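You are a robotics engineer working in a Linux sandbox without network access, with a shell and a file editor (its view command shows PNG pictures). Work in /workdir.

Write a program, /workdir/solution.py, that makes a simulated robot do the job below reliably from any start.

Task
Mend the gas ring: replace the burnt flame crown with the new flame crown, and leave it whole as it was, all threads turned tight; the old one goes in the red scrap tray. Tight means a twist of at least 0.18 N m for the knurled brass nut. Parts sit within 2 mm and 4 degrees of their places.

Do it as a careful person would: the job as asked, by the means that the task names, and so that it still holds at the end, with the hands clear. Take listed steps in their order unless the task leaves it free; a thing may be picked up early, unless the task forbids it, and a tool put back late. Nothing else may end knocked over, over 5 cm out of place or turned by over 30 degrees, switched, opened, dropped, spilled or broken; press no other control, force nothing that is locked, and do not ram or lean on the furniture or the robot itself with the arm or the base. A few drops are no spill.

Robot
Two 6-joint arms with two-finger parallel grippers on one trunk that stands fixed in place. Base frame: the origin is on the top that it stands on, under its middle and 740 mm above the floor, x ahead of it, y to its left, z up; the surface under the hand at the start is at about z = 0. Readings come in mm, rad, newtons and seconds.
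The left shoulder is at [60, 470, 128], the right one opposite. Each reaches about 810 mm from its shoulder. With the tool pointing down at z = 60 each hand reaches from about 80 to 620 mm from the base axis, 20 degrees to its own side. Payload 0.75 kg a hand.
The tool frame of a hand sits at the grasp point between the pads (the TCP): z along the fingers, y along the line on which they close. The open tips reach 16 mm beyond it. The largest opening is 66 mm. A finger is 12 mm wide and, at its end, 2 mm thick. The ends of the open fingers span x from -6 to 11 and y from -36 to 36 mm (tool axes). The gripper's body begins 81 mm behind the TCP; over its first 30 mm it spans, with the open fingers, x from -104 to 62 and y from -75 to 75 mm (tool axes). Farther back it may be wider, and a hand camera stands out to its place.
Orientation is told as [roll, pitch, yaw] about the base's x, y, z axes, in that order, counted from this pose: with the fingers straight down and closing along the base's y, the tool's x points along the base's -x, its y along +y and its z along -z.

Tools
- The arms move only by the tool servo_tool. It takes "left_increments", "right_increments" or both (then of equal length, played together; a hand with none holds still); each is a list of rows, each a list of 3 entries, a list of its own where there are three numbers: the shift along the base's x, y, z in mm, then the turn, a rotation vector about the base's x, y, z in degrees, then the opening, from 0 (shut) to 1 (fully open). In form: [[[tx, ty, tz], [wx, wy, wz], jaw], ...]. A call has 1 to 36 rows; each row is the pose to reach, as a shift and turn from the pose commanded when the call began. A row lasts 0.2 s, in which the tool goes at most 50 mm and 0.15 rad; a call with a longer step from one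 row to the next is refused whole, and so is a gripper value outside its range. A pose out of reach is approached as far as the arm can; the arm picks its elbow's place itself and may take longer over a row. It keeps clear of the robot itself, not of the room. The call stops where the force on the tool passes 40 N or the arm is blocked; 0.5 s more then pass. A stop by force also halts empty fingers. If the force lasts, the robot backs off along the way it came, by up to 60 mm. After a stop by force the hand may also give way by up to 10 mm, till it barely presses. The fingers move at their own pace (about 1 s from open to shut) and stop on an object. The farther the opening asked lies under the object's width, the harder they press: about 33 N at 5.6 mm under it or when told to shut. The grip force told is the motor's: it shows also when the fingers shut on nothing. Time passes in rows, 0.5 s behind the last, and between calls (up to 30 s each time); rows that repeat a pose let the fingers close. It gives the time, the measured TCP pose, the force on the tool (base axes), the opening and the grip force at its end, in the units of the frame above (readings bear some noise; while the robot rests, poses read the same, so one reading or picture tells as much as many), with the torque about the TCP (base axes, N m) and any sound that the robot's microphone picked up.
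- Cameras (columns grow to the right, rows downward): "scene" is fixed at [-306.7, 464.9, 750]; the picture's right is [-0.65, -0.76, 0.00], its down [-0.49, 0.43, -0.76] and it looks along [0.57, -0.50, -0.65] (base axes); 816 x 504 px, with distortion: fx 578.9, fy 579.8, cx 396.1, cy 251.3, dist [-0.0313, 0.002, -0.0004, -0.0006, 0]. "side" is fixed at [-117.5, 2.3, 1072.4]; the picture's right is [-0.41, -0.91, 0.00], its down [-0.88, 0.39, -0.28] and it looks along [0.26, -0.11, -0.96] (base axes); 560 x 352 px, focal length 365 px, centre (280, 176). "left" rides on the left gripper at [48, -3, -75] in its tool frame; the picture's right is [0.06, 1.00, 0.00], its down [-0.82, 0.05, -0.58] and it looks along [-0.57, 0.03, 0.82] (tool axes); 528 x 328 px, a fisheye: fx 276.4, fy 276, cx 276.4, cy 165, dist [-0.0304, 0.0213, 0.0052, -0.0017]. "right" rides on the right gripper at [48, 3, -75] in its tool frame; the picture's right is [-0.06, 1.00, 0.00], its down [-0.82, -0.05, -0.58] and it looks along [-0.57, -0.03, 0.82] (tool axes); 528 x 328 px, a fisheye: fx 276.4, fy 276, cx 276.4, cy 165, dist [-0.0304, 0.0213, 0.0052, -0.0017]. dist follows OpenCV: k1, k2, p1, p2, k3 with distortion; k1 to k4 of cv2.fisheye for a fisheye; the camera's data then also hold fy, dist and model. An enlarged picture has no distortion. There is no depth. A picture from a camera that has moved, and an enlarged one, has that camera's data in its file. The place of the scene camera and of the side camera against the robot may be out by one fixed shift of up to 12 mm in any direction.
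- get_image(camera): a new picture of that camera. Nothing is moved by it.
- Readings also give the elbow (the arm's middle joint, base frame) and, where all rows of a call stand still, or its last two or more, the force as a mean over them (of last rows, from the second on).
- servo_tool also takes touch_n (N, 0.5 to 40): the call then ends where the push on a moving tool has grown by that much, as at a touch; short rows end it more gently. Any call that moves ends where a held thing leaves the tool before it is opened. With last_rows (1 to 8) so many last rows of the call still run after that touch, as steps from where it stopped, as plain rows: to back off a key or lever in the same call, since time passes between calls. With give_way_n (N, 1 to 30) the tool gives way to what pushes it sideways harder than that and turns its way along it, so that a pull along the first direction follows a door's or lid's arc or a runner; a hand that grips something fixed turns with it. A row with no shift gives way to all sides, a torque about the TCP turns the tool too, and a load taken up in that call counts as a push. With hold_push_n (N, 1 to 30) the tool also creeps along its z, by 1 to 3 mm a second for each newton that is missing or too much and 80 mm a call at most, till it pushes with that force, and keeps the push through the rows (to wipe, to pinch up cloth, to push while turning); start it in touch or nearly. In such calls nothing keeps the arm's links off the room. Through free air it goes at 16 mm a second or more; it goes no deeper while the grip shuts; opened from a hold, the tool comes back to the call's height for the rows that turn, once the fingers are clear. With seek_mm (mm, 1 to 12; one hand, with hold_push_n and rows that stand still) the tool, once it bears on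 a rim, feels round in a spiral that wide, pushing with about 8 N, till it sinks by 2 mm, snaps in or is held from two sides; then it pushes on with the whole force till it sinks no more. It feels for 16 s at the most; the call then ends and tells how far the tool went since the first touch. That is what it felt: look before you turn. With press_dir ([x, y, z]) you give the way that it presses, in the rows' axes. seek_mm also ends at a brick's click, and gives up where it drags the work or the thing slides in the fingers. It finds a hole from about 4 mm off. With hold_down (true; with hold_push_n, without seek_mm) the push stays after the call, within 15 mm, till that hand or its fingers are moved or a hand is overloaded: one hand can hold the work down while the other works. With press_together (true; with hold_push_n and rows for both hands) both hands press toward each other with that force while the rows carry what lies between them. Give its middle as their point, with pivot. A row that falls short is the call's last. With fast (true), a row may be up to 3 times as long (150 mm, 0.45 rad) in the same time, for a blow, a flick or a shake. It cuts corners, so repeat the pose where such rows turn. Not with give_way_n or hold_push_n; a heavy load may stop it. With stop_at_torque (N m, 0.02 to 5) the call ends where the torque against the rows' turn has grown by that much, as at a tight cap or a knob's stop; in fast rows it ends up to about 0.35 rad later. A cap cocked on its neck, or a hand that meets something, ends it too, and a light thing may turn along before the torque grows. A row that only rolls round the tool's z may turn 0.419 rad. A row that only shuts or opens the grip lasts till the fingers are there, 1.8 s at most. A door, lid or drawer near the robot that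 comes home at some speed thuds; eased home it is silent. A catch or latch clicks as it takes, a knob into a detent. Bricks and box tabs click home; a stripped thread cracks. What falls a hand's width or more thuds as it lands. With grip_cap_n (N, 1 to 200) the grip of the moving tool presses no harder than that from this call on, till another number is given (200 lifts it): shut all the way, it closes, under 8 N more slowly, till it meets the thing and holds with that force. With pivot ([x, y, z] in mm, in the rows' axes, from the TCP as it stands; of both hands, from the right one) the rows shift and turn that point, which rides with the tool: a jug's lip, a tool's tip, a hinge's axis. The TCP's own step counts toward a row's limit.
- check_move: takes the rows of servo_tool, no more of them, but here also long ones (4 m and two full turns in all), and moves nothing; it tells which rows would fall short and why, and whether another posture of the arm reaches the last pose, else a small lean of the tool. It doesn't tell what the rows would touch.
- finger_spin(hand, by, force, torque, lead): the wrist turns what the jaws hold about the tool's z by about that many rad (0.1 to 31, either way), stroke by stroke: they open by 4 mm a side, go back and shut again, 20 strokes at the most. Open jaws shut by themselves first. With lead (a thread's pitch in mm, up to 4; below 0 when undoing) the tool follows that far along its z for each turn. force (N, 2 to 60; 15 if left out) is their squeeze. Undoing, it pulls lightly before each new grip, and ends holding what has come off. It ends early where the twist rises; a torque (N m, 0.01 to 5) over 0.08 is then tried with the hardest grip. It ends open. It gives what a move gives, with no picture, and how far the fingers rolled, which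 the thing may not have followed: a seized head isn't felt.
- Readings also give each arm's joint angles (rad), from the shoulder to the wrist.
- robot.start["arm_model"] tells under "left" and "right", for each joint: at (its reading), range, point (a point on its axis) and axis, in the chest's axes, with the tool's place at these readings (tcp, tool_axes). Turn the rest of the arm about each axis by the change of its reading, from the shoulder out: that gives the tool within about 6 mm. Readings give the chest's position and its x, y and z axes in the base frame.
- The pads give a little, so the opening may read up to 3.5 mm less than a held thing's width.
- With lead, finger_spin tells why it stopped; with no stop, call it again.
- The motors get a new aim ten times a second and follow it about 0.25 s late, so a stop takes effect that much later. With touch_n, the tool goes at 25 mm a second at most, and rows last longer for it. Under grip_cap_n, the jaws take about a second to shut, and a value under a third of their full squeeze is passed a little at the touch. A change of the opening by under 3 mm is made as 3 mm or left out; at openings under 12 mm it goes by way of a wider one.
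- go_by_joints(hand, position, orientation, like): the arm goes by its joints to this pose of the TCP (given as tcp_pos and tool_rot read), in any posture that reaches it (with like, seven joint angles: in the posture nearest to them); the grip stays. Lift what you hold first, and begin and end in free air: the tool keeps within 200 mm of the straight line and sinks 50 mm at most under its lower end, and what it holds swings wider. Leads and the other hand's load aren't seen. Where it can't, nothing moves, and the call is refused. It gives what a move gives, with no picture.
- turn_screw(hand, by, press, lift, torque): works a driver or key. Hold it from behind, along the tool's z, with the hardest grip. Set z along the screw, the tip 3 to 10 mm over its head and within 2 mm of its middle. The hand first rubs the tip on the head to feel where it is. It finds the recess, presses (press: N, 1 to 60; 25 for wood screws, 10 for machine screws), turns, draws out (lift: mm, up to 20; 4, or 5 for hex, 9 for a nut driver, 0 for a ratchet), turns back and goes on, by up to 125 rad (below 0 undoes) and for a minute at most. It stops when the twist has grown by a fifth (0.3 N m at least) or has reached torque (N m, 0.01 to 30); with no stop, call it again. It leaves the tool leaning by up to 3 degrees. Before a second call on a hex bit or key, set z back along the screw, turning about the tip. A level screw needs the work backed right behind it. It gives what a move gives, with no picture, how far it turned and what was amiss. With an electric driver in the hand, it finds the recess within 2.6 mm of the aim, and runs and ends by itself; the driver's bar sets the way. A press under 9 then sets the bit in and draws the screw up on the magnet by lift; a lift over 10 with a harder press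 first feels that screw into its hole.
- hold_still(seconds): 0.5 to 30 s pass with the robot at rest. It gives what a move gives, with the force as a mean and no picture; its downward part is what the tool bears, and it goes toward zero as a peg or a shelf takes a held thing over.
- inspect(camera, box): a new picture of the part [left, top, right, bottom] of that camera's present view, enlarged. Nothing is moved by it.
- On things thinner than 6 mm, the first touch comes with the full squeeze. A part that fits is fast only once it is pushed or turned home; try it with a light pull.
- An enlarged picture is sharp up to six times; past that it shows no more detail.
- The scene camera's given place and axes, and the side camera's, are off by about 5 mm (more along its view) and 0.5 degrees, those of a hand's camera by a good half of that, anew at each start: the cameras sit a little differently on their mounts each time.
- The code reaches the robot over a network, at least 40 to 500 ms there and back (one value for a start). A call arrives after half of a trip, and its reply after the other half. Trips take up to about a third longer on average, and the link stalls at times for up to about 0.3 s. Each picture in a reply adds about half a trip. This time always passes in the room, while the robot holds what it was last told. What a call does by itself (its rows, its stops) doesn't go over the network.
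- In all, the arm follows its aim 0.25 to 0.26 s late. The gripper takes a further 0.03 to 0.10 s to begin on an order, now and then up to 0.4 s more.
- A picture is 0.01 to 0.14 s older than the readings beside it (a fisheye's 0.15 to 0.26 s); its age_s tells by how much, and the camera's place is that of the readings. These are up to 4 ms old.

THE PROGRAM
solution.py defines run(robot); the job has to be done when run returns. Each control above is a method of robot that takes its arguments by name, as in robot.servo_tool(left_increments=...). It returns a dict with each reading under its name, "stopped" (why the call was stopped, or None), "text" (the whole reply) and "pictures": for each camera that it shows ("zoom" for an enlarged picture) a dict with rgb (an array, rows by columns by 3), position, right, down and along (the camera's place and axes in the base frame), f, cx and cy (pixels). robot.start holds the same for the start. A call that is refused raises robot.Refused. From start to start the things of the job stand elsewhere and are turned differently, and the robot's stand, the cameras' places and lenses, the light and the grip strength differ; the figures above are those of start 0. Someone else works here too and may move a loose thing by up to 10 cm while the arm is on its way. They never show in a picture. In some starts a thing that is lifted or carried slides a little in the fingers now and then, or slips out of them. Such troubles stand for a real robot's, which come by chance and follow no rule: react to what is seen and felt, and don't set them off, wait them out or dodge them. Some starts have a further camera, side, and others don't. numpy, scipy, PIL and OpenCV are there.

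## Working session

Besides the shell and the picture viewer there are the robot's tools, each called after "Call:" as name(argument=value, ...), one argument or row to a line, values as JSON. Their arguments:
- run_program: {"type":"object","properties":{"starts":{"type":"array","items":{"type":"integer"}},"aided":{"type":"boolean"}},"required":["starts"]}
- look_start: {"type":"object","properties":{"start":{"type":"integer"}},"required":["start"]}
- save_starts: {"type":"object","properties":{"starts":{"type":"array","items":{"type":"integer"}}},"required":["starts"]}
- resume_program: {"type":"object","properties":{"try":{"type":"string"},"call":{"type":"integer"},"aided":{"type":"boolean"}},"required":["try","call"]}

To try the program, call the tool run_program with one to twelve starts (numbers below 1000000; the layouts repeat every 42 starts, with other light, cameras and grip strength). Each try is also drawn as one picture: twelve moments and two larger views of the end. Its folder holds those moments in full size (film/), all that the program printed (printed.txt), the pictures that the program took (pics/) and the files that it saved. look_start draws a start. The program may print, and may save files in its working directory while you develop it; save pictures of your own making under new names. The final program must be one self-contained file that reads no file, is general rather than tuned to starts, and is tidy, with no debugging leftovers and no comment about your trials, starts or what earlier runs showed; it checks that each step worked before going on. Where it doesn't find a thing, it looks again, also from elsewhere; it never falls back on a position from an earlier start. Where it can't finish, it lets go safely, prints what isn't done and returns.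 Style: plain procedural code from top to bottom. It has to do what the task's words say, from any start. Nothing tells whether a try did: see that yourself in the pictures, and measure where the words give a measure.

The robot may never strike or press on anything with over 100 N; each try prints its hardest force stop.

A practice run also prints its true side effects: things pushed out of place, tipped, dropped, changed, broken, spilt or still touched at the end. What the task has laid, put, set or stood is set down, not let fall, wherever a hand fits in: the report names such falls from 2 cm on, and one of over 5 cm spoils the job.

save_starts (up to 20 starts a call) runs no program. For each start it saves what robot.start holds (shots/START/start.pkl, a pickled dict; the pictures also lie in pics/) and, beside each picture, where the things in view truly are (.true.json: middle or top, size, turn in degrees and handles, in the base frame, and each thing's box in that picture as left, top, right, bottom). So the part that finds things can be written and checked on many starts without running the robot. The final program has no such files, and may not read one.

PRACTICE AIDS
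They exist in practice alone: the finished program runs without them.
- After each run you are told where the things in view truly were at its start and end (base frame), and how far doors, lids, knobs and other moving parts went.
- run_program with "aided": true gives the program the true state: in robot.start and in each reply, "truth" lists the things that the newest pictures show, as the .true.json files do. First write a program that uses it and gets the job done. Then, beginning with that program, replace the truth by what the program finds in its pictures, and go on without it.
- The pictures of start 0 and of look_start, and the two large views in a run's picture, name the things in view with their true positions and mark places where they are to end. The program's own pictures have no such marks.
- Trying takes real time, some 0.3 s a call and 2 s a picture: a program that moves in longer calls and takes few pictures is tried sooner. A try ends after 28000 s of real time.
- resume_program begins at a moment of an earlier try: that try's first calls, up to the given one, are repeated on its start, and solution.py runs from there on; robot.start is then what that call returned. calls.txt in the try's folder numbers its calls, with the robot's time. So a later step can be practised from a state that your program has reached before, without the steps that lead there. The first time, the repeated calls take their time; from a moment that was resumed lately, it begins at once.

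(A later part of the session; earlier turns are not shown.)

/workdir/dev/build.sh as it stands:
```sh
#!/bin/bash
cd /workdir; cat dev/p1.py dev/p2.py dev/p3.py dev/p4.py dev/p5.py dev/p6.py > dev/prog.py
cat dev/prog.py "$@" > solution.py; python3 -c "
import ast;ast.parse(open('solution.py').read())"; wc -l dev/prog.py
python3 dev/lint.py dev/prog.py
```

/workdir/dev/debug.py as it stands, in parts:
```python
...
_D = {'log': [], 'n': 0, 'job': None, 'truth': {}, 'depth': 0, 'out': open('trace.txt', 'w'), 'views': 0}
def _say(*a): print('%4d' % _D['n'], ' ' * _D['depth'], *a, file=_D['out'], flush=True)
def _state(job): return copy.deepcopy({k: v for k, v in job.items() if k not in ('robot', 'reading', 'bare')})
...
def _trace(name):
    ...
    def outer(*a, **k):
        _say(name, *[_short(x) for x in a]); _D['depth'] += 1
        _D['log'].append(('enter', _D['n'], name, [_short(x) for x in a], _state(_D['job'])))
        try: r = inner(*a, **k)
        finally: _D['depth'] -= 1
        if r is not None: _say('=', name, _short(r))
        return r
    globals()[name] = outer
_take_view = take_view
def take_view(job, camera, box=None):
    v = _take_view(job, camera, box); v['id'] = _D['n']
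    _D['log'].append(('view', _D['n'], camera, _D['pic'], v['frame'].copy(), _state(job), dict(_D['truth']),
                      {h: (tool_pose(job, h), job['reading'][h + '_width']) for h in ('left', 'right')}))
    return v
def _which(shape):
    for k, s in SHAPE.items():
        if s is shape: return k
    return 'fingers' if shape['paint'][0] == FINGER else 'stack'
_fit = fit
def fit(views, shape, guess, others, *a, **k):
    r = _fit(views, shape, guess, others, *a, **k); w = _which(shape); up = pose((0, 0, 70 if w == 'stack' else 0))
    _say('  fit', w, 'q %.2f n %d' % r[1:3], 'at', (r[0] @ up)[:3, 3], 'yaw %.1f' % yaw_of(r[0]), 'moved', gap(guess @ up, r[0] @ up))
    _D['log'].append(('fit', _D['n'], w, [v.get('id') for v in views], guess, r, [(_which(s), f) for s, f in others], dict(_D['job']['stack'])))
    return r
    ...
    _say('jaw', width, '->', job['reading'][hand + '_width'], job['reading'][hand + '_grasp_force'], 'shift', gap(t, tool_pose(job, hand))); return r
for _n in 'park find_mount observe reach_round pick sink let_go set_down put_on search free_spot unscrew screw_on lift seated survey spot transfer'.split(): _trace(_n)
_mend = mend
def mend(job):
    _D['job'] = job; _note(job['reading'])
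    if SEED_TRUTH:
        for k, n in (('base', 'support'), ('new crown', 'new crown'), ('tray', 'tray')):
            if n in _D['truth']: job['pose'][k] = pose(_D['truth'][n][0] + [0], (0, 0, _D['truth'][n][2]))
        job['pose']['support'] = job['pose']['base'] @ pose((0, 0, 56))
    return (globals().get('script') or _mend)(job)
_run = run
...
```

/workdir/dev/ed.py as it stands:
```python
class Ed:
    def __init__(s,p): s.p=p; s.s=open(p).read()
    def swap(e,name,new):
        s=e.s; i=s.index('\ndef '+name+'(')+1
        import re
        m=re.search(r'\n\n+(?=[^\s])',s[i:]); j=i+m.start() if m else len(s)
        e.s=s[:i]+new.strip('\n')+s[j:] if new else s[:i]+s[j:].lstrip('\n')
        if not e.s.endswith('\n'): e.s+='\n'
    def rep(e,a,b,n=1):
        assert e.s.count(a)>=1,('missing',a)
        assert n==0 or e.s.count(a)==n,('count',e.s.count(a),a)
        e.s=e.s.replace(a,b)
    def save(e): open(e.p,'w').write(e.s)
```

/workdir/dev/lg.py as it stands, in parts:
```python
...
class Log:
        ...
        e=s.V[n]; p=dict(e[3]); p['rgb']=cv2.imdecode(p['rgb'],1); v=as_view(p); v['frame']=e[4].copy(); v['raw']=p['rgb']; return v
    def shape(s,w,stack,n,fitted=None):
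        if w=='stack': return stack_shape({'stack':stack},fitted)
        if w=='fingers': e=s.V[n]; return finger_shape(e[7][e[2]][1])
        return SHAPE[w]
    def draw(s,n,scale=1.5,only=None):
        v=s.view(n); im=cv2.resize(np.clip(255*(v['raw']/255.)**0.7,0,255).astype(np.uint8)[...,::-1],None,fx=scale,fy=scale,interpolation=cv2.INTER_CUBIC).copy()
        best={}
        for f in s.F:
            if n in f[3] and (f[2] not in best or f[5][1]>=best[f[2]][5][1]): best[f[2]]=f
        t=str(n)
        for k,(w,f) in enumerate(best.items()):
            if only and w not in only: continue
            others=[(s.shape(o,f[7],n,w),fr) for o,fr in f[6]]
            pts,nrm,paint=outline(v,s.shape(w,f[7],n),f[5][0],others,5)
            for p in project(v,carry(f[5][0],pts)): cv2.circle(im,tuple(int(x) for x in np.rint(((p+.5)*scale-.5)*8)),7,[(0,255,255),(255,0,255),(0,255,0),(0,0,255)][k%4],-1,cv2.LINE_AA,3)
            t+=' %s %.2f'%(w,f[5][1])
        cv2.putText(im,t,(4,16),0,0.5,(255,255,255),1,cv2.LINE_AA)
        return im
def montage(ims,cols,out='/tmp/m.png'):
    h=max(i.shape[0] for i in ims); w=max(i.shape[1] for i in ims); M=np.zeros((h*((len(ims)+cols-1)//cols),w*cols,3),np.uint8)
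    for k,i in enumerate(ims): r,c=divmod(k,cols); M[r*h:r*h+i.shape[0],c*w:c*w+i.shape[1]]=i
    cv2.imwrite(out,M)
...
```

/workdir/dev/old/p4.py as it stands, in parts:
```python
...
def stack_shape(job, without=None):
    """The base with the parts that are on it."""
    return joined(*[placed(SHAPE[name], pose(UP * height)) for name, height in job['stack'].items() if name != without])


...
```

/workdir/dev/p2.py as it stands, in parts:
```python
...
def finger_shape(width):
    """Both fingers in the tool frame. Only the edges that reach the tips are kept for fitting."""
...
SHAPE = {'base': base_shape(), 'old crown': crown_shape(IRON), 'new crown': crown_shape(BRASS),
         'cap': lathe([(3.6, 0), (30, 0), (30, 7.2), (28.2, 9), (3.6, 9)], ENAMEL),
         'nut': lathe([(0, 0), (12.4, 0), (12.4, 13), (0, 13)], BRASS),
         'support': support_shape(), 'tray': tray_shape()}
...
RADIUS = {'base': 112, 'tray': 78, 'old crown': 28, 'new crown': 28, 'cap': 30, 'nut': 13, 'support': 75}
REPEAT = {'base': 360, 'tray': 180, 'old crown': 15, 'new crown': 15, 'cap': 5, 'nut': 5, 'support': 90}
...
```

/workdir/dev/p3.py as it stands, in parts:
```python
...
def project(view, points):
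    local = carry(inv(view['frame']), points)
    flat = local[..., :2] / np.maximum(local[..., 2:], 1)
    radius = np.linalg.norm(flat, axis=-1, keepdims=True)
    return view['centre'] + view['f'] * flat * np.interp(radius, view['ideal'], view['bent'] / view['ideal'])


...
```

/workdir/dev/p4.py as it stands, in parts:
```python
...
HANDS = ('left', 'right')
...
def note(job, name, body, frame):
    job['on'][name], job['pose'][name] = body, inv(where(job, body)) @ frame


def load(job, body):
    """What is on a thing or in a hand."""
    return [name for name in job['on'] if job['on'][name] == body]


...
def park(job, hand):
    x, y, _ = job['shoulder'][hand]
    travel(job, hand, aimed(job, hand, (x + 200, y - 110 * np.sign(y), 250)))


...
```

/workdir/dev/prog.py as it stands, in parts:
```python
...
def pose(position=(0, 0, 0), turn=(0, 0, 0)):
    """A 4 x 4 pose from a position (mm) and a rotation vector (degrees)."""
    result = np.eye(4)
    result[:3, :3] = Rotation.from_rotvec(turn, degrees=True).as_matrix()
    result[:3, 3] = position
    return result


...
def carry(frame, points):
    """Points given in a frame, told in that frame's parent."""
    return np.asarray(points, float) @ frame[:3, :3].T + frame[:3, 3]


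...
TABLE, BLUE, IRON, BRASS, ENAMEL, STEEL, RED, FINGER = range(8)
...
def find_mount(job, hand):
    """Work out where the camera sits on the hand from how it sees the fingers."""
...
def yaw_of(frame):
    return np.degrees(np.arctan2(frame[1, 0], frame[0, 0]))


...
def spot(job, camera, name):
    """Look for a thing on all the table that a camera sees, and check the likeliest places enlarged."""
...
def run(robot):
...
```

```bash
cd /workdir; export OPENBLAS_NUM_THREADS=1; cat > dev/tspot.py <<'EOF'
import sys,json,glob,time; sys.path.insert(0,'dev')
from lg import *
class Fake:
    def __init__(s,st): s.start=st
    def get_image(s,camera): return {'pictures':{camera:s.start['pictures'][camera]}}
    def inspect(s,camera,box):
        p=dict(s.start['pictures'][camera]); k=500/(box[2]-box[0])
        p['rgb']=cv2.resize(p['rgb'][box[1]:box[3],box[0]:box[2]],(500,500),interpolation=cv2.INTER_CUBIC)
        p['f']*=k; p['cx']=(p['cx']-box[0])*k; p['cy']=(p['cy']-box[1])*k
        if 'fy' in p: p['fy']*=k
        return {'pictures':{'zoom':p}}
bf=prog.best_fit; R=[]
def best_fit(r): r=bf(r); R.append('%.2f/%d'%r[1:]); return r
prog.best_fit=best_fit
for s in map(int,sys.argv[1:]):
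    st=pickle.load(open(f'shots/{s}/start.pkl','rb')); T={}
    for f in glob.glob(f'shots/{s}/pics/*.true.json'):
        j=json.load(open(f)); j=j if isinstance(j,list) else j.get('things',j)
        for t in j: T[t['name']]=t
    for cam in ('side','scene'):
        if cam not in st['pictures']: continue
        J=[]; prog.mend=J.append; prog.run(Fake(st)); job=J[0]; out=f'{s} {cam}'; t0=time.time()
        for name,tn in (('base','pan support'),('tray','red scrap tray'),('new crown','new flame crown')):
            R.clear(); prog.spot(job,cam,name)
            if name in job['on']:
                F=job['pose'][name]; out+=' | %.0f %.0f'%(np.linalg.norm(F[:2,3]-T[tn]['centre'][:2]),(yaw_of(F)-T[tn]['yaw']+REPEAT[name]/2)%REPEAT[name]-REPEAT[name]/2)
            else: out+=' | MISS'
            out+=' '+','.join(R)
        print(out,'%.0fs'%(time.time()-t0),flush=True)
EOF
(python3 dev/tspot.py $(seq 0 9) > /tmp/a.txt 2>&1 &  python3 dev/tspot.py $(seq 10 19) > /tmp/b.txt 2>&1; wait); cat /tmp/a.txt /tmp/b.txt | cut -c1-200 | head -50
```

```text
0 side | MISS 0.23/785,0.08/725,0.07/776 | MISS 0.10/192,0.09/182,0.22/172 | MISS 0.08/199,0.04/177,0.07/166 22s
0 scene | MISS 0.54/610,0.07/516,0.05/604 | MISS 0.18/137,0.21/148,0.13/155 | MISS 0.02/362,0.03/208,0.04/221 20s
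1 side | MISS 0.21/861,0.05/1012,0.06/754 | MISS 0.09/158,0.16/160,0.04/154 | MISS 0.08/224,0.09/192,0.04/186 23s
1 scene | MISS 0.43/892,0.06/840,0.07/649 | MISS 0.34/189,0.23/159,0.16/193 | MISS 0.07/301,0.01/332,0.03/329 23s
2 side | MISS 0.22/815,0.06/900,0.05/1003 | MISS 0.45/166,0.00/83,0.00/141 | MISS 0.17/209,0.06/233,0.07/240 25s
2 scene | MISS 0.14/939,0.05/456,0.04/509 | MISS 0.04/102,0.05/100,0.03/93 | MISS 0.04/217,0.03/203,0.03/188 23s
3 side | MISS 0.19/1005,0.06/795,0.05/984 | MISS 0.12/192,0.05/166,0.00/160 | MISS 0.12/234,0.03/210,0.05/222 24s
3 scene | MISS 0.32/700,0.07/591,0.07/484 | MISS 0.20/119,0.09/120,0.00/152 | MISS 0.09/161,0.05/154,0.00/197 22s
4 side | MISS 0.44/565,0.09/449,0.07/437 | MISS 0.22/179,0.00/151,0.00/133 | MISS 0.11/289,0.07/152,0.08/167 20s
4 scene | MISS 0.50/680,0.07/595,0.07/576 | MISS 0.23/136,0.04/134,0.00/185 | MISS 0.08/340,0.05/194,0.04/208 22s
5 side | MISS 0.07/1057,0.03/849,0.03/824 | MISS 0.12/142,0.02/178,0.03/148 | MISS 0.15/187,0.05/196,0.03/189 26s
5 scene | 19 -0 0.56/703 | MISS 0.35/133,0.22/138,0.39/146 | MISS 0.10/258,0.02/340,0.02/342 14s
6 side | MISS 0.07/1007,0.06/888,0.04/956 | MISS 0.18/157,0.12/163,0.10/192 | MISS 0.10/182,0.07/208,0.07/200 24s
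6 scene | MISS 0.43/598,0.05/503,0.05/311 | MISS 0.01/123,0.03/106,0.01/140 | MISS 0.09/407,0.02/384,0.01/384 17s
7 side | MISS 0.27/833,0.03/928,0.05/960 | MISS 0.40/155,0.00/210,0.00/192 | MISS 0.11/213,0.04/249,0.02/252 24s
7 scene | MISS 0.53/844,0.01/865,0.08/556 | MISS 0.45/103,0.18/103,0.09/149 | MISS 0.07/347,0.01/300,0.03/187 23s
8 side | 9 -0 0.05/308,0.63/463 | MISS 0.53/152,0.36/155,0.34/149 | MISS 0.15/297,0.14/126,0.20/137 14s
8 scene | MISS 0.18/853,0.08/553,0.06/638 | MISS 0.14/169,0.19/149,0.11/158 | MISS 0.04/228,0.01/165,0.06/153 22s
9 side | MISS 0.26/809,0.02/666,0.05/912 | MISS 0.10/166,0.12/156,0.07/190 | MISS 0.12/178,0.03/232,0.04/226 22s
9 scene | 12 -0 0.63/687 | 27 -1 0.65/138 | MISS 0.03/355,0.00/130,0.00/147 11s
10 side | MISS 0.21/803,0.06/822,0.02/952 | MISS 0.10/184,0.16/167,0.06/189 | MISS 0.05/196,0.05/177,0.04/162 22s
10 scene | 9 -0 0.55/711 | MISS 0.13/167,0.08/171,0.00/169 | MISS 0.08/266,0.04/358,0.01/241 15s
11 side | MISS 0.24/887,0.06/814,0.05/749 | MISS 0.21/215,0.03/185,0.31/154 | MISS 0.13/220,0.03/206,0.02/210 23s
11 scene | MISS 0.45/766,0.08/607,0.08/533 | MISS 0.55/133,0.32/136,0.16/177 | MISS 0.12/275,0.07/162,0.05/182 22s
12 side | MISS 0.16/943,0.07/844,0.06/966 | MISS 0.10/155,0.07/178,0.03/155 | MISS 0.18/181,0.06/199,0.07/200 23s
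12 scene | 6 -0 0.59/693 | MISS 0.30/185,0.28/195,0.07/201 | MISS 0.08/231,0.01/336,0.03/336 15s
13 side | MISS 0.28/840,0.04/912,0.05/979 | MISS 0.20/191,0.06/188,0.09/191 | MISS 0.05/183,0.06/173,0.03/218 24s
13 scene | 8 0 0.71/531 | MISS 0.35/158,0.17/128,0.18/139 | MISS 0.13/330,0.03/243,0.02/250 12s
14 side | MISS 0.21/850,0.03/881,0.04/1124 | MISS 0.19/194,0.08/206,0.12/241 | MISS 0.16/172,0.11/208,0.02/177 23s
14 scene | MISS 0.35/839,0.07/632,0.41/754 | MISS 0.06/177,0.12/157,0.03/169 | MISS 0.04/305,0.01/202,0.03/203 22s
15 side | MISS 0.09/989,0.07/784,0.04/985 | MISS 0.17/158,0.07/161,0.18/158 | MISS 0.10/173,0.09/142,0.12/150 25s
15 scene | 11 0 0.65/754 | MISS 0.17/122,0.10/164,0.18/137 | MISS 0.06/371,0.02/305,0.01/270 13s
16 side | MISS 0.10/803,0.05/835,0.05/876 | MISS 0.11/159,0.10/159,0.11/156 | MISS 0.06/162,0.06/196,0.02/198 21s
16 scene | MISS 0.07/789,0.03/557,0.03/607 | MISS 0.03/165,0.05/169,0.02/132 | MISS 0.02/221,0.01/141,0.03/146 22s
17 side | MISS 0.04/830,0.02/732,0.03/936 | MISS 0.00/224,0.01/159,0.00/188 | MISS 0.01/146,0.02/183,0.05/176 25s
17 scene | MISS 0.48/708,0.07/621,0.07/557 | MISS 0.12/152,0.12/143,0.02/185 | MISS 0.04/304,0.02/194,0.05/187 24s
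18 side | MISS 0.04/977,0.05/881,0.05/842 | MISS 0.03/180,0.00/185,0.00/94 | MISS 0.10/173,0.08/174,0.06/167 22s
18 scene | 8 0 0.58/761 | MISS 0.14/194,0.22/169,0.22/153 | MISS 0.05/255,0.03/358,0.01/385 15s
19 side | MISS 0.34/767,0.07/790,0.07/733 | MISS 0.13/259,0.12/212,0.17/209 | MISS 0.11/235,0.07/231,0.04/207 22s
19 scene | MISS 0.14/546,0.07/545,0.03/538 | MISS 0.05/130,0.05/128,0.00/160 | MISS 0.09/167,0.06/130,0.07/121 20s
```

```bash
cd /workdir; export OPENBLAS_NUM_THREADS=1; cat > /tmp/e.py <<'EOF'
import sys; sys.path.insert(0,'dev')
from ed import Ed
e=Ed('dev/debug.py')
e.rep("dict(_D['job']['stack'])","_state(_D['job'])")
e.rep("[(_which(s), f) for s, f in others]","[(_which(s), f, s['quads'][..., 1].max() * 2 - 84) for s, f in others]")
e.rep("return 'fingers' if shape['paint'][0] == FINGER else 'stack'","""return 'fingers' if shape['paint'][0] == FINGER else '+' + _D['whole']
_whole_shape = whole_shape
def whole_shape(job, name): _D['whole'] = name; return _whole_shape(job, name)""")
e.rep("w == 'stack'","w == '+base'")
e.rep("job['pose'][k] = pose(_D['truth'][n][0] + [0], (0, 0, _D['truth'][n][2]))","note(job, k, 'table', pose(_D['truth'][n][0] + [0], (0, 0, _D['truth'][n][2])))")
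e.rep("        job['pose']['support'] = job['pose']['base'] @ pose((0, 0, 56))\n","")
e.rep("'park find_mount observe reach_round pick sink let_go set_down put_on search free_spot unscrew screw_on lift seated survey spot transfer'","'park find_mount observe reach_round sink let_go set_down put_on free_spot unscrew screw_on lift spot spot_on bring back_off tighten'")
e.rep("if r is not None: _say","if r is not None and name != 'observe': _say")
e.rep("""        try: r = inner(*a, **k)
""","""        try: r = inner(*a, **k)
        except Exception as x:
            if name == 'bring': _say('TROUBLE', x)
            raise
""")
e.save()
e=Ed('dev/lg.py')
e.rep("""    def shape(s,w,stack,n,fitted=None):
        if w=='stack': return stack_shape({'stack':stack},fitted)
        if w=='fingers': e=s.V[n]; return finger_shape(e[7][e[2]][1])
        return SHAPE[w]
""","""    def shape(s,w,state,n):
        if w[0]=='+': return whole_shape(state,w[1:])
        if w=='fingers': e=s.V[n]; return finger_shape(e[7][e[2]][1])
        return SHAPE[w]
    def others(s,f): return [(finger_shape(w) if o=='fingers' else SHAPE[o],fr) for o,fr,w in f[6]]
    def job(s,n):
        j=dict(s.V[n][5]); j['reading']=([s.L[0][2]]+[e[4] for e in s.L if e[0]=='call' and e[1]<=n and 'left_tcp_pos' in e[4]])[-1]; return j
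""")
e.rep("[(s.shape(o,f[7],n,w),fr) for o,fr in f[6]]","s.others(f)")
e.save()
EOF
python3 /tmp/e.py
cat > dev/s.py <<'EOF'
def script(job):
    for hand in HANDS:
        park(job, hand); find_mount(job, hand)
    for camera in job['robot'].start['pictures']:
        view = take_view(job, camera)
        size = np.array(view['rgb'].shape[1::-1])
        for name, n in (('base', 'support'), ('new crown', 'new crown'), ('tray', 'tray')):
            if n not in _D['truth']: continue
            pixels = project(view, carry(pose(_D['truth'][n][0] + [0]), RADIUS[name] * np.r_[np.eye(3), -np.eye(3)]))
            if np.any(pixels.mean(0) < 0) or np.any(pixels.mean(0) > size): continue
            side = int(np.clip(1.6 * np.ptp(pixels, axis=0).max(), 120, size.min()))
            corner = np.clip(pixels.mean(0) - side / 2, 0, size - side).astype(int)
            take_view(job, camera, np.r_[corner, corner + side].tolist())
            _D['log'].append(('zoomof', _D['n'], camera, name, view['id']))
EOF
dev/build.sh dev/debug.py dev/s.py
```

```text
974 dev/prog.py
unused: ['run'] long lines: [261]
```

Call:
run_program(
  starts=[1,2,4,7,8,10,13,14,15,17,19,26],
  aided=true,
)

```text
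start 1: the program ran to its end; ended at 12 s after 21 calls; force stops 0; side effects: none; picture: runs/018_start1/film.png
truly, at the start (base frame, mm): cast iron gas ring middle [280.0, -131.0, 41.0], turned -98.0 degrees; new flame crown middle [109.0, 45.0, 7.0], turned 32.0 degrees; enamel burner cap middle [286.0, -91.0, 65.0], turned -98.0 degrees; pan support middle [286.0, -91.0, 75.0], turned -98.0 degrees; knurled brass nut middle [286.0, -91.0, 76.0], turned -98.0 degrees; burnt flame crown middle [286.0, -91.0, 53.0], turned -98.0 degrees; scrap top [260.0, -417.0, 4.0], turned -100.0 degrees; short mould end middle [310.0, 582.0, 35.0], turned 0.0 degrees; red scrap tray middle [260.0, -417.0, 13.0], turned -100.0 degrees; short mould end middle [310.0, 638.0, 35.0], turned 0.0 degrees; draining block middle [310.0, 610.0, 10.0], turned -90.0 degrees; leaflet middle [532.0, -10.0, 133.0], turned -93.0 degrees
truly, at the end (base frame, mm): cast iron gas ring middle [280.0, -131.0, 41.0], turned -98.0 degrees; new flame crown middle [109.0, 45.0, 7.0], turned 32.0 degrees; enamel burner cap middle [286.0, -91.0, 65.0], turned -98.0 degrees; pan support middle [286.0, -91.0, 75.0], turned -98.0 degrees; knurled brass nut middle [286.0, -91.0, 76.0], turned -98.0 degrees; burnt flame crown middle [286.0, -91.0, 53.0], turned -98.0 degrees; scrap top [260.0, -417.0, 4.0], turned -100.0 degrees; red scrap tray middle [260.0, -417.0, 13.0], turned -100.0 degrees; short mould end middle [310.0, 582.0, 35.0], turned 0.0 degrees; draining block middle [310.0, 610.0, 10.0], turned -90.0 degrees; short mould end middle [310.0, 638.0, 35.0], turned 0.0 degrees
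calls 21 cpu 1

start 2: the program ran to its end; ended at 12 s after 22 calls; force stops 0; side effects: none; picture: runs/018_start2/film.png
truly, at the start (base frame, mm): cast iron gas ring middle [261.0, -66.0, 41.0], turned -98.0 degrees; new flame crown middle [176.0, 185.0, 7.0], turned -41.0 degrees; enamel burner cap middle [267.0, -26.0, 65.0], turned -98.0 degrees; pan support middle [267.0, -26.0, 75.0], turned -98.0 degrees; knurled brass nut middle [267.0, -26.0, 76.0], turned -98.0 degrees; burnt flame crown middle [267.0, -26.0, 53.0], turned -98.0 degrees; scrap top [491.0, -404.0, 4.0], turned -62.0 degrees; leaflet middle [559.0, 15.0, 133.0], turned -82.0 degrees; red scrap tray middle [491.0, -404.0, 13.0], turned -62.0 degrees
truly, at the end (base frame, mm): cast iron gas ring middle [261.0, -66.0, 41.0], turned -98.0 degrees; new flame crown middle [176.0, 185.0, 7.0], turned -41.0 degrees; enamel burner cap middle [267.0, -26.0, 65.0], turned -98.0 degrees; pan support middle [267.0, -26.0, 75.0], turned -98.0 degrees; knurled brass nut middle [267.0, -26.0, 76.0], turned -98.0 degrees; burnt flame crown middle [267.0, -26.0, 53.0], turned -98.0 degrees; scrap top [491.0, -404.0, 4.0], turned -62.0 degrees; short mould end middle [360.0, 582.0, 35.0], turned 0.0 degrees; red scrap tray middle [491.0, -404.0, 13.0], turned -62.0 degrees; draining block middle [360.0, 610.0, 10.0], turned -90.0 degrees; short mould end middle [360.0, 638.0, 35.0], turned 0.0 degrees
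calls 22 cpu 1

start 4: the program ran to its end; ended at 21 s after 21 calls; force stops 0; side effects: none; picture: runs/018_start4/film.png
truly, at the start (base frame, mm): cast iron gas ring middle [244.0, 36.0, 41.0], turned -145.0 degrees; new flame crown middle [311.0, 325.0, 7.0], turned 26.0 degrees; enamel burner cap middle [277.0, 59.0, 65.0], turned -145.0 degrees; pan support middle [277.0, 59.0, 75.0], turned -145.0 degrees; knurled brass nut middle [277.0, 59.0, 76.0], turned -145.0 degrees; burnt flame crown middle [277.0, 59.0, 53.0], turned -145.0 degrees; scrap top [331.0, -389.0, 4.0], turned -126.0 degrees; leaflet middle [598.0, -120.0, 133.0], turned -83.0 degrees; red scrap tray middle [331.0, -389.0, 13.0], turned -126.0 degrees
truly, at the end (base frame, mm): cast iron gas ring middle [244.0, 36.0, 41.0], turned -145.0 degrees; new flame crown middle [311.0, 325.0, 7.0], turned 26.0 degrees; enamel burner cap middle [277.0, 59.0, 65.0], turned -145.0 degrees; pan support middle [277.0, 59.0, 75.0], turned -145.0 degrees; knurled brass nut middle [277.0, 59.0, 76.0], turned -145.0 degrees; burnt flame crown middle [277.0, 59.0, 53.0], turned -145.0 degrees; scrap top [331.0, -389.0, 4.0], turned -126.0 degrees; red scrap tray middle [331.0, -389.0, 13.0], turned -126.0 degrees; short mould end middle [360.0, 582.0, 35.0], turned 0.0 degrees; draining block middle [360.0, 610.0, 10.0], turned -90.0 degrees; short mould end middle [360.0, 638.0, 35.0], turned 0.0 degrees; leaflet middle [598.0, -120.0, 133.0], turned -83.0 degrees
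calls 21 cpu 1

start 7: the program ran to its end; ended at 25 s after 23 calls; force stops 0; side effects: none; picture: runs/018_start7/film.png
truly, at the start (base frame, mm): cast iron gas ring middle [293.0, 27.0, 41.0], turned -24.0 degrees; new flame crown middle [400.0, 341.0, 7.0], turned 125.0 degrees; enamel burner cap middle [256.0, 44.0, 65.0], turned -24.0 degrees; pan support middle [256.0, 44.0, 75.0], turned -24.0 degrees; knurled brass nut middle [256.0, 44.0, 76.0], turned -24.0 degrees; burnt flame crown middle [256.0, 44.0, 53.0], turned -24.0 degrees; scrap top [431.0, -402.0, 4.0], turned -65.0 degrees; leaflet middle [618.0, -91.0, 133.0], turned -90.0 degrees; red scrap tray middle [431.0, -402.0, 13.0], turned -65.0 degrees; short mould end middle [360.0, 582.0, 35.0], turned 0.0 degrees
truly, at the end (base frame, mm): cast iron gas ring middle [293.0, 27.0, 41.0], turned -24.0 degrees; new flame crown middle [400.0, 341.0, 7.0], turned 125.0 degrees; enamel burner cap middle [256.0, 44.0, 65.0], turned -24.0 degrees; pan support middle [256.0, 44.0, 75.0], turned -24.0 degrees; knurled brass nut middle [256.0, 44.0, 76.0], turned -24.0 degrees; burnt flame crown middle [256.0, 44.0, 53.0], turned -24.0 degrees; scrap top [431.0, -402.0, 4.0], turned -65.0 degrees; red scrap tray middle [431.0, -402.0, 13.0], turned -65.0 degrees; short mould end middle [360.0, 582.0, 35.0], turned 0.0 degrees; draining block middle [360.0, 610.0, 10.0], turned -90.0 degrees; short mould end middle [360.0, 638.0, 35.0], turned 0.0 degrees
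calls 23 cpu 1

start 8: the program ran to its end; ended at 12 s after 22 calls; force stops 0; side effects: none; picture: runs/018_start8/film.png
truly, at the start (base frame, mm): cast iron gas ring middle [218.0, -65.0, 41.0], turned -44.0 degrees; new flame crown middle [324.0, 211.0, 7.0], turned 53.0 degrees; enamel burner cap middle [189.0, -37.0, 65.0], turned -44.0 degrees; pan support middle [189.0, -37.0, 75.0], turned -44.0 degrees; knurled brass nut middle [189.0, -37.0, 76.0], turned -44.0 degrees; burnt flame crown middle [189.0, -37.0, 53.0], turned -44.0 degrees; scrap top [292.0, -403.0, 4.0], turned -85.0 degrees; leaflet middle [569.0, -122.0, 133.0], turned -99.0 degrees; red scrap tray middle [292.0, -403.0, 13.0], turned -85.0 degrees
truly, at the end (base frame, mm): cast iron gas ring middle [218.0, -65.0, 41.0], turned -44.0 degrees; new flame crown middle [324.0, 211.0, 7.0], turned 53.0 degrees; enamel burner cap middle [189.0, -37.0, 65.0], turned -44.0 degrees; pan support middle [189.0, -37.0, 75.0], turned -44.0 degrees; knurled brass nut middle [189.0, -37.0, 76.0], turned -44.0 degrees; burnt flame crown middle [189.0, -37.0, 53.0], turned -44.0 degrees; scrap top [292.0, -403.0, 4.0], turned -85.0 degrees; red scrap tray middle [292.0, -403.0, 13.0], turned -85.0 degrees; short mould end middle [360.0, 582.0, 35.0], turned 0.0 degrees; draining block middle [360.0, 610.0, 10.0], turned -90.0 degrees; short mould end middle [360.0, 638.0, 35.0], turned 0.0 degrees; leaflet middle [569.0, -122.0, 133.0], turned -99.0 degrees
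calls 22 cpu 1

start 10: the program ran to its end; ended at 12 s after 19 calls; force stops 0; side effects: none; picture: runs/018_start10/film.png
truly, at the start (base frame, mm): cast iron gas ring middle [279.0, -52.0, 41.0], turned -123.0 degrees; new flame crown middle [175.0, 206.0, 7.0], turned -48.0 degrees; enamel burner cap middle [301.0, -18.0, 65.0], turned -123.0 degrees; pan support middle [301.0, -18.0, 75.0], turned -123.0 degrees; knurled brass nut middle [301.0, -18.0, 76.0], turned -123.0 degrees; burnt flame crown middle [301.0, -18.0, 53.0], turned -123.0 degrees; scrap top [238.0, -374.0, 4.0], turned -75.0 degrees; red scrap tray middle [238.0, -374.0, 13.0], turned -75.0 degrees; leaflet middle [589.0, -185.0, 133.0], turned -88.0 degrees; short mould end middle [360.0, 482.0, 35.0], turned 0.0 degrees; draining block middle [360.0, 510.0, 10.0], turned -90.0 degrees
truly, at the end (base frame, mm): cast iron gas ring middle [279.0, -52.0, 41.0], turned -123.0 degrees; new flame crown middle [175.0, 206.0, 7.0], turned -48.0 degrees; enamel burner cap middle [301.0, -18.0, 65.0], turned -123.0 degrees; pan support middle [301.0, -18.0, 75.0], turned -123.0 degrees; knurled brass nut middle [301.0, -18.0, 76.0], turned -123.0 degrees; burnt flame crown middle [301.0, -18.0, 53.0], turned -123.0 degrees; scrap top [238.0, -374.0, 4.0], turned -75.0 degrees; red scrap tray middle [238.0, -374.0, 13.0], turned -75.0 degrees; short mould end middle [360.0, 482.0, 35.0], turned 0.0 degrees; short mould end middle [360.0, 538.0, 35.0], turned 0.0 degrees; draining block middle [360.0, 510.0, 10.0], turned -90.0 degrees; leaflet middle [589.0, -185.0, 133.0], turned -88.0 degrees
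calls 19 cpu 1

start 13: the program ran to its end; ended at 14 s after 22 calls; force stops 0; side effects: none; picture: runs/018_start13/film.png
truly, at the start (base frame, mm): cast iron gas ring middle [268.0, -120.0, 41.0], turned -52.0 degrees; new flame crown middle [359.0, 280.0, 7.0], turned 157.0 degrees; enamel burner cap middle [243.0, -89.0, 65.0], turned -52.0 degrees; pan support middle [243.0, -89.0, 75.0], turned -52.0 degrees; knurled brass nut middle [243.0, -89.0, 76.0], turned -52.0 degrees; burnt flame crown middle [243.0, -89.0, 53.0], turned -52.0 degrees; scrap top [250.0, -422.0, 4.0], turned -108.0 degrees; leaflet middle [571.0, 31.0, 133.0], turned -83.0 degrees; red scrap tray middle [250.0, -422.0, 13.0], turned -108.0 degrees
truly, at the end (base frame, mm): cast iron gas ring middle [268.0, -120.0, 41.0], turned -52.0 degrees; new flame crown middle [359.0, 280.0, 7.0], turned 157.0 degrees; enamel burner cap middle [243.0, -89.0, 65.0], turned -52.0 degrees; pan support middle [243.0, -89.0, 75.0], turned -52.0 degrees; knurled brass nut middle [243.0, -89.0, 76.0], turned -52.0 degrees; burnt flame crown middle [243.0, -89.0, 53.0], turned -52.0 degrees; scrap top [250.0, -422.0, 4.0], turned -108.0 degrees; red scrap tray middle [250.0, -422.0, 13.0], turned -108.0 degrees; short mould end middle [360.0, 582.0, 35.0], turned 0.0 degrees; draining block middle [360.0, 610.0, 10.0], turned -90.0 degrees; short mould end middle [360.0, 638.0, 35.0], turned 0.0 degrees
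calls 22 cpu 1

start 14: the program ran to its end; ended at 18 s after 19 calls; force stops 0; side effects: none; picture: runs/018_start14/film.png
truly, at the start (base frame, mm): cast iron gas ring middle [277.0, -18.0, 41.0], turned -68.0 degrees; new flame crown middle [196.0, 410.0, 7.0], turned 12.0 degrees; enamel burner cap middle [262.0, 19.0, 65.0], turned -68.0 degrees; pan support middle [262.0, 19.0, 75.0], turned -68.0 degrees; knurled brass nut middle [262.0, 19.0, 76.0], turned -68.0 degrees; burnt flame crown middle [262.0, 19.0, 53.0], turned -68.0 degrees; scrap top [241.0, -357.0, 4.0], turned -107.0 degrees; leaflet middle [561.0, -92.0, 133.0], turned -79.0 degrees; red scrap tray middle [241.0, -357.0, 13.0], turned -107.0 degrees; short mould end middle [360.0, 532.0, 35.0], turned 0.0 degrees
truly, at the end (base frame, mm): cast iron gas ring middle [277.0, -18.0, 41.0], turned -68.0 degrees; new flame crown middle [196.0, 410.0, 7.0], turned 12.0 degrees; enamel burner cap middle [262.0, 19.0, 65.0], turned -68.0 degrees; pan support middle [262.0, 19.0, 75.0], turned -68.0 degrees; knurled brass nut middle [262.0, 19.0, 76.0], turned -68.0 degrees; burnt flame crown middle [262.0, 19.0, 53.0], turned -68.0 degrees; scrap top [241.0, -357.0, 4.0], turned -107.0 degrees; red scrap tray middle [241.0, -357.0, 13.0], turned -107.0 degrees; short mould end middle [360.0, 532.0, 35.0], turned 0.0 degrees; short mould end middle [360.0, 588.0, 35.0], turned 0.0 degrees; draining block middle [360.0, 560.0, 10.0], turned -90.0 degrees; leaflet middle [561.0, -92.0, 133.0], turned -79.0 degrees
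calls 19 cpu 1

start 15: the program ran to its end; ended at 12 s after 22 calls; force stops 0; side effects: none; picture: runs/018_start15/film.png
truly, at the start (base frame, mm): cast iron gas ring middle [258.0, -57.0, 41.0], turned -77.0 degrees; new flame crown middle [512.0, 239.0, 7.0], turned -96.0 degrees; enamel burner cap middle [249.0, -17.0, 65.0], turned -77.0 degrees; pan support middle [249.0, -17.0, 75.0], turned -77.0 degrees; knurled brass nut middle [249.0, -17.0, 76.0], turned -77.0 degrees; burnt flame crown middle [249.0, -17.0, 53.0], turned -77.0 degrees; scrap top [388.0, -354.0, 4.0], turned -93.0 degrees; red scrap tray middle [388.0, -354.0, 13.0], turned -93.0 degrees; leaflet middle [609.0, -62.0, 133.0], turned -88.0 degrees
truly, at the end (base frame, mm): cast iron gas ring middle [258.0, -57.0, 41.0], turned -77.0 degrees; new flame crown middle [512.0, 239.0, 7.0], turned -96.0 degrees; enamel burner cap middle [249.0, -17.0, 65.0], turned -77.0 degrees; pan support middle [249.0, -17.0, 75.0], turned -77.0 degrees; knurled brass nut middle [249.0, -17.0, 76.0], turned -77.0 degrees; burnt flame crown middle [249.0, -17.0, 53.0], turned -77.0 degrees; scrap top [388.0, -354.0, 4.0], turned -93.0 degrees; red scrap tray middle [388.0, -354.0, 13.0], turned -93.0 degrees; short mould end middle [360.0, 582.0, 35.0], turned 0.0 degrees; draining block middle [360.0, 610.0, 10.0], turned -90.0 degrees; short mould end middle [360.0, 638.0, 35.0], turned 0.0 degrees
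calls 22 cpu 1

start 17: the program ran to its end; ended at 18 s after 21 calls; force stops 0; side effects: none; picture: runs/018_start17/film.png
truly, at the start (base frame, mm): cast iron gas ring middle [244.0, -61.0, 41.0], turned -50.0 degrees; new flame crown middle [297.0, 404.0, 7.0], turned 39.0 degrees; enamel burner cap middle [218.0, -30.0, 65.0], turned -50.0 degrees; pan support middle [218.0, -30.0, 75.0], turned -50.0 degrees; knurled brass nut middle [218.0, -30.0, 76.0], turned -50.0 degrees; burnt flame crown middle [218.0, -30.0, 53.0], turned -50.0 degrees; scrap top [229.0, -427.0, 4.0], turned -85.0 degrees; leaflet middle [608.0, -48.0, 133.0], turned -85.0 degrees; red scrap tray middle [229.0, -427.0, 13.0], turned -85.0 degrees
truly, at the end (base frame, mm): cast iron gas ring middle [244.0, -61.0, 41.0], turned -50.0 degrees; new flame crown middle [297.0, 404.0, 7.0], turned 39.0 degrees; enamel burner cap middle [218.0, -30.0, 65.0], turned -50.0 degrees; pan support middle [218.0, -30.0, 75.0], turned -50.0 degrees; knurled brass nut middle [218.0, -30.0, 76.0], turned -50.0 degrees; burnt flame crown middle [218.0, -30.0, 53.0], turned -50.0 degrees; scrap top [229.0, -427.0, 4.0], turned -85.0 degrees; red scrap tray middle [229.0, -427.0, 13.0], turned -85.0 degrees; short mould end middle [360.0, 582.0, 35.0], turned 0.0 degrees; draining block middle [360.0, 610.0, 10.0], turned -90.0 degrees; short mould end middle [360.0, 638.0, 35.0], turned 0.0 degrees
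calls 21 cpu 1

start 19: the program ran to its end; ended at 17 s after 21 calls; force stops 0; side effects: none; picture: runs/018_start19/film.png
truly, at the start (base frame, mm): cast iron gas ring middle [313.0, -99.0, 41.0], turned -119.0 degrees; new flame crown middle [275.0, 178.0, 7.0], turned 151.0 degrees; enamel burner cap middle [333.0, -64.0, 65.0], turned -119.0 degrees; pan support middle [333.0, -64.0, 75.0], turned -119.0 degrees; knurled brass nut middle [333.0, -64.0, 76.0], turned -119.0 degrees; burnt flame crown middle [333.0, -64.0, 53.0], turned -119.0 degrees; scrap top [295.0, -396.0, 4.0], turned -60.0 degrees; red scrap tray middle [295.0, -396.0, 13.0], turned -60.0 degrees; leaflet middle [586.0, -155.0, 133.0], turned -88.0 degrees
truly, at the end (base frame, mm): cast iron gas ring middle [313.0, -99.0, 41.0], turned -119.0 degrees; new flame crown middle [275.0, 178.0, 7.0], turned 151.0 degrees; enamel burner cap middle [333.0, -64.0, 65.0], turned -119.0 degrees; pan support middle [333.0, -64.0, 75.0], turned -119.0 degrees; knurled brass nut middle [333.0, -64.0, 76.0], turned -119.0 degrees; burnt flame crown middle [333.0, -64.0, 53.0], turned -119.0 degrees; scrap top [295.0, -396.0, 4.0], turned -60.0 degrees; red scrap tray middle [295.0, -396.0, 13.0], turned -60.0 degrees; short mould end middle [360.0, 532.0, 35.0], turned 0.0 degrees; short mould end middle [360.0, 588.0, 35.0], turned 0.0 degrees; draining block middle [360.0, 560.0, 10.0], turned -90.0 degrees; leaflet middle [586.0, -155.0, 133.0], turned -88.0 degrees
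calls 21 cpu 1

start 26: the program ran to its end; ended at 13 s after 22 calls; force stops 0; side effects: none; picture: runs/018_start26/film.png
truly, at the start (base frame, mm): cast iron gas ring middle [298.0, 61.0, 41.0], turned -59.0 degrees; new flame crown middle [434.0, 347.0, 7.0], turned 59.0 degrees; enamel burner cap middle [277.0, 95.0, 65.0], turned -59.0 degrees; pan support middle [277.0, 95.0, 75.0], turned -59.0 degrees; knurled brass nut middle [277.0, 95.0, 76.0], turned -59.0 degrees; burnt flame crown middle [277.0, 95.0, 53.0], turned -59.0 degrees; scrap top [265.0, -412.0, 4.0], turned -97.0 degrees; leaflet middle [580.0, 62.0, 133.0], turned -84.0 degrees; red scrap tray middle [265.0, -412.0, 13.0], turned -97.0 degrees
truly, at the end (base frame, mm): cast iron gas ring middle [298.0, 61.0, 41.0], turned -59.0 degrees; new flame crown middle [434.0, 347.0, 7.0], turned 59.0 degrees; enamel burner cap middle [277.0, 95.0, 65.0], turned -59.0 degrees; pan support middle [277.0, 95.0, 75.0], turned -59.0 degrees; knurled brass nut middle [277.0, 95.0, 76.0], turned -59.0 degrees; burnt flame crown middle [277.0, 95.0, 53.0], turned -59.0 degrees; scrap top [265.0, -412.0, 4.0], turned -97.0 degrees; red scrap tray middle [265.0, -412.0, 13.0], turned -97.0 degrees; short mould end middle [360.0, 582.0, 35.0], turned 0.0 degrees; draining block middle [360.0, 610.0, 10.0], turned -90.0 degrees; short mould end middle [360.0, 638.0, 35.0], turned 0.0 degrees
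calls 22 cpu 1
```

```bash
cd /workdir; export OPENBLAS_NUM_THREADS=1; cat > /tmp/t.py <<'EOF'
import sys,glob; sys.path.insert(0,'dev')
from lg import *
ims=[]
for r in sorted(glob.glob('runs/018*'))[:6]:
    g=Log(r); row={}
    for n,e in g.V.items():
        if 'dist' in e[3] or (e[2]=='side' and 'side' not in row): row.setdefault(e[2],cv2.resize(g.view(n)['raw'][...,::-1],(400,250),interpolation=cv2.INTER_AREA))
    ims+=[row.get(k,np.zeros((250,400,3),np.uint8)) for k in ('scene','side','left','right')]
montage(ims,4)
EOF
python3 /tmp/t.py; for d in runs/018*; do grep "fit fingers" $d/trace.txt | awk '{print $5}' | tr '\n' ' '; echo; done
```

```text
0.99 0.28 1.00 0.99 1.00 0.69 0.91 0.90 0.91 0.91 0.36 0.38 
0.27 0.26 1.00 1.00 1.00 1.00 0.99 0.99 0.99 0.97 0.99 0.83 
0.99 0.99 0.99 0.99 0.82 0.99 0.83 0.83 0.83 0.83 0.42 0.29 
0.99 0.99 0.99 0.99 0.65 0.55 1.00 1.00 1.00 1.00 0.50 0.64 
0.99 0.55 0.99 0.99 0.99 0.82 0.93 0.93 0.73 0.93 0.73 0.93 
0.98 0.98 0.88 0.65 0.18 0.54 0.96 0.96 0.96 0.96 0.73 0.96 
0.26 0.28 0.97 0.97 0.97 0.97 0.94 0.94 0.94 0.94 0.38 0.37 
1.00 1.00 1.00 1.00 0.36 0.47 0.98 0.98 0.98 0.98 0.42 0.43 
0.30 0.51 0.86 0.86 0.86 0.86 0.99 0.99 0.99 0.99 0.82 0.99 
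0.98 0.98 0.98 0.98 0.66 0.98 0.99 0.99 0.99 0.99 0.99 0.99 
0.99 0.99 0.99 0.76 0.99 0.76 0.24 1.00 1.00 1.00 1.00 1.00 
0.31 0.70 0.99 0.99 0.99 0.99 0.29 0.55 0.83 0.97 0.83 0.97 
```

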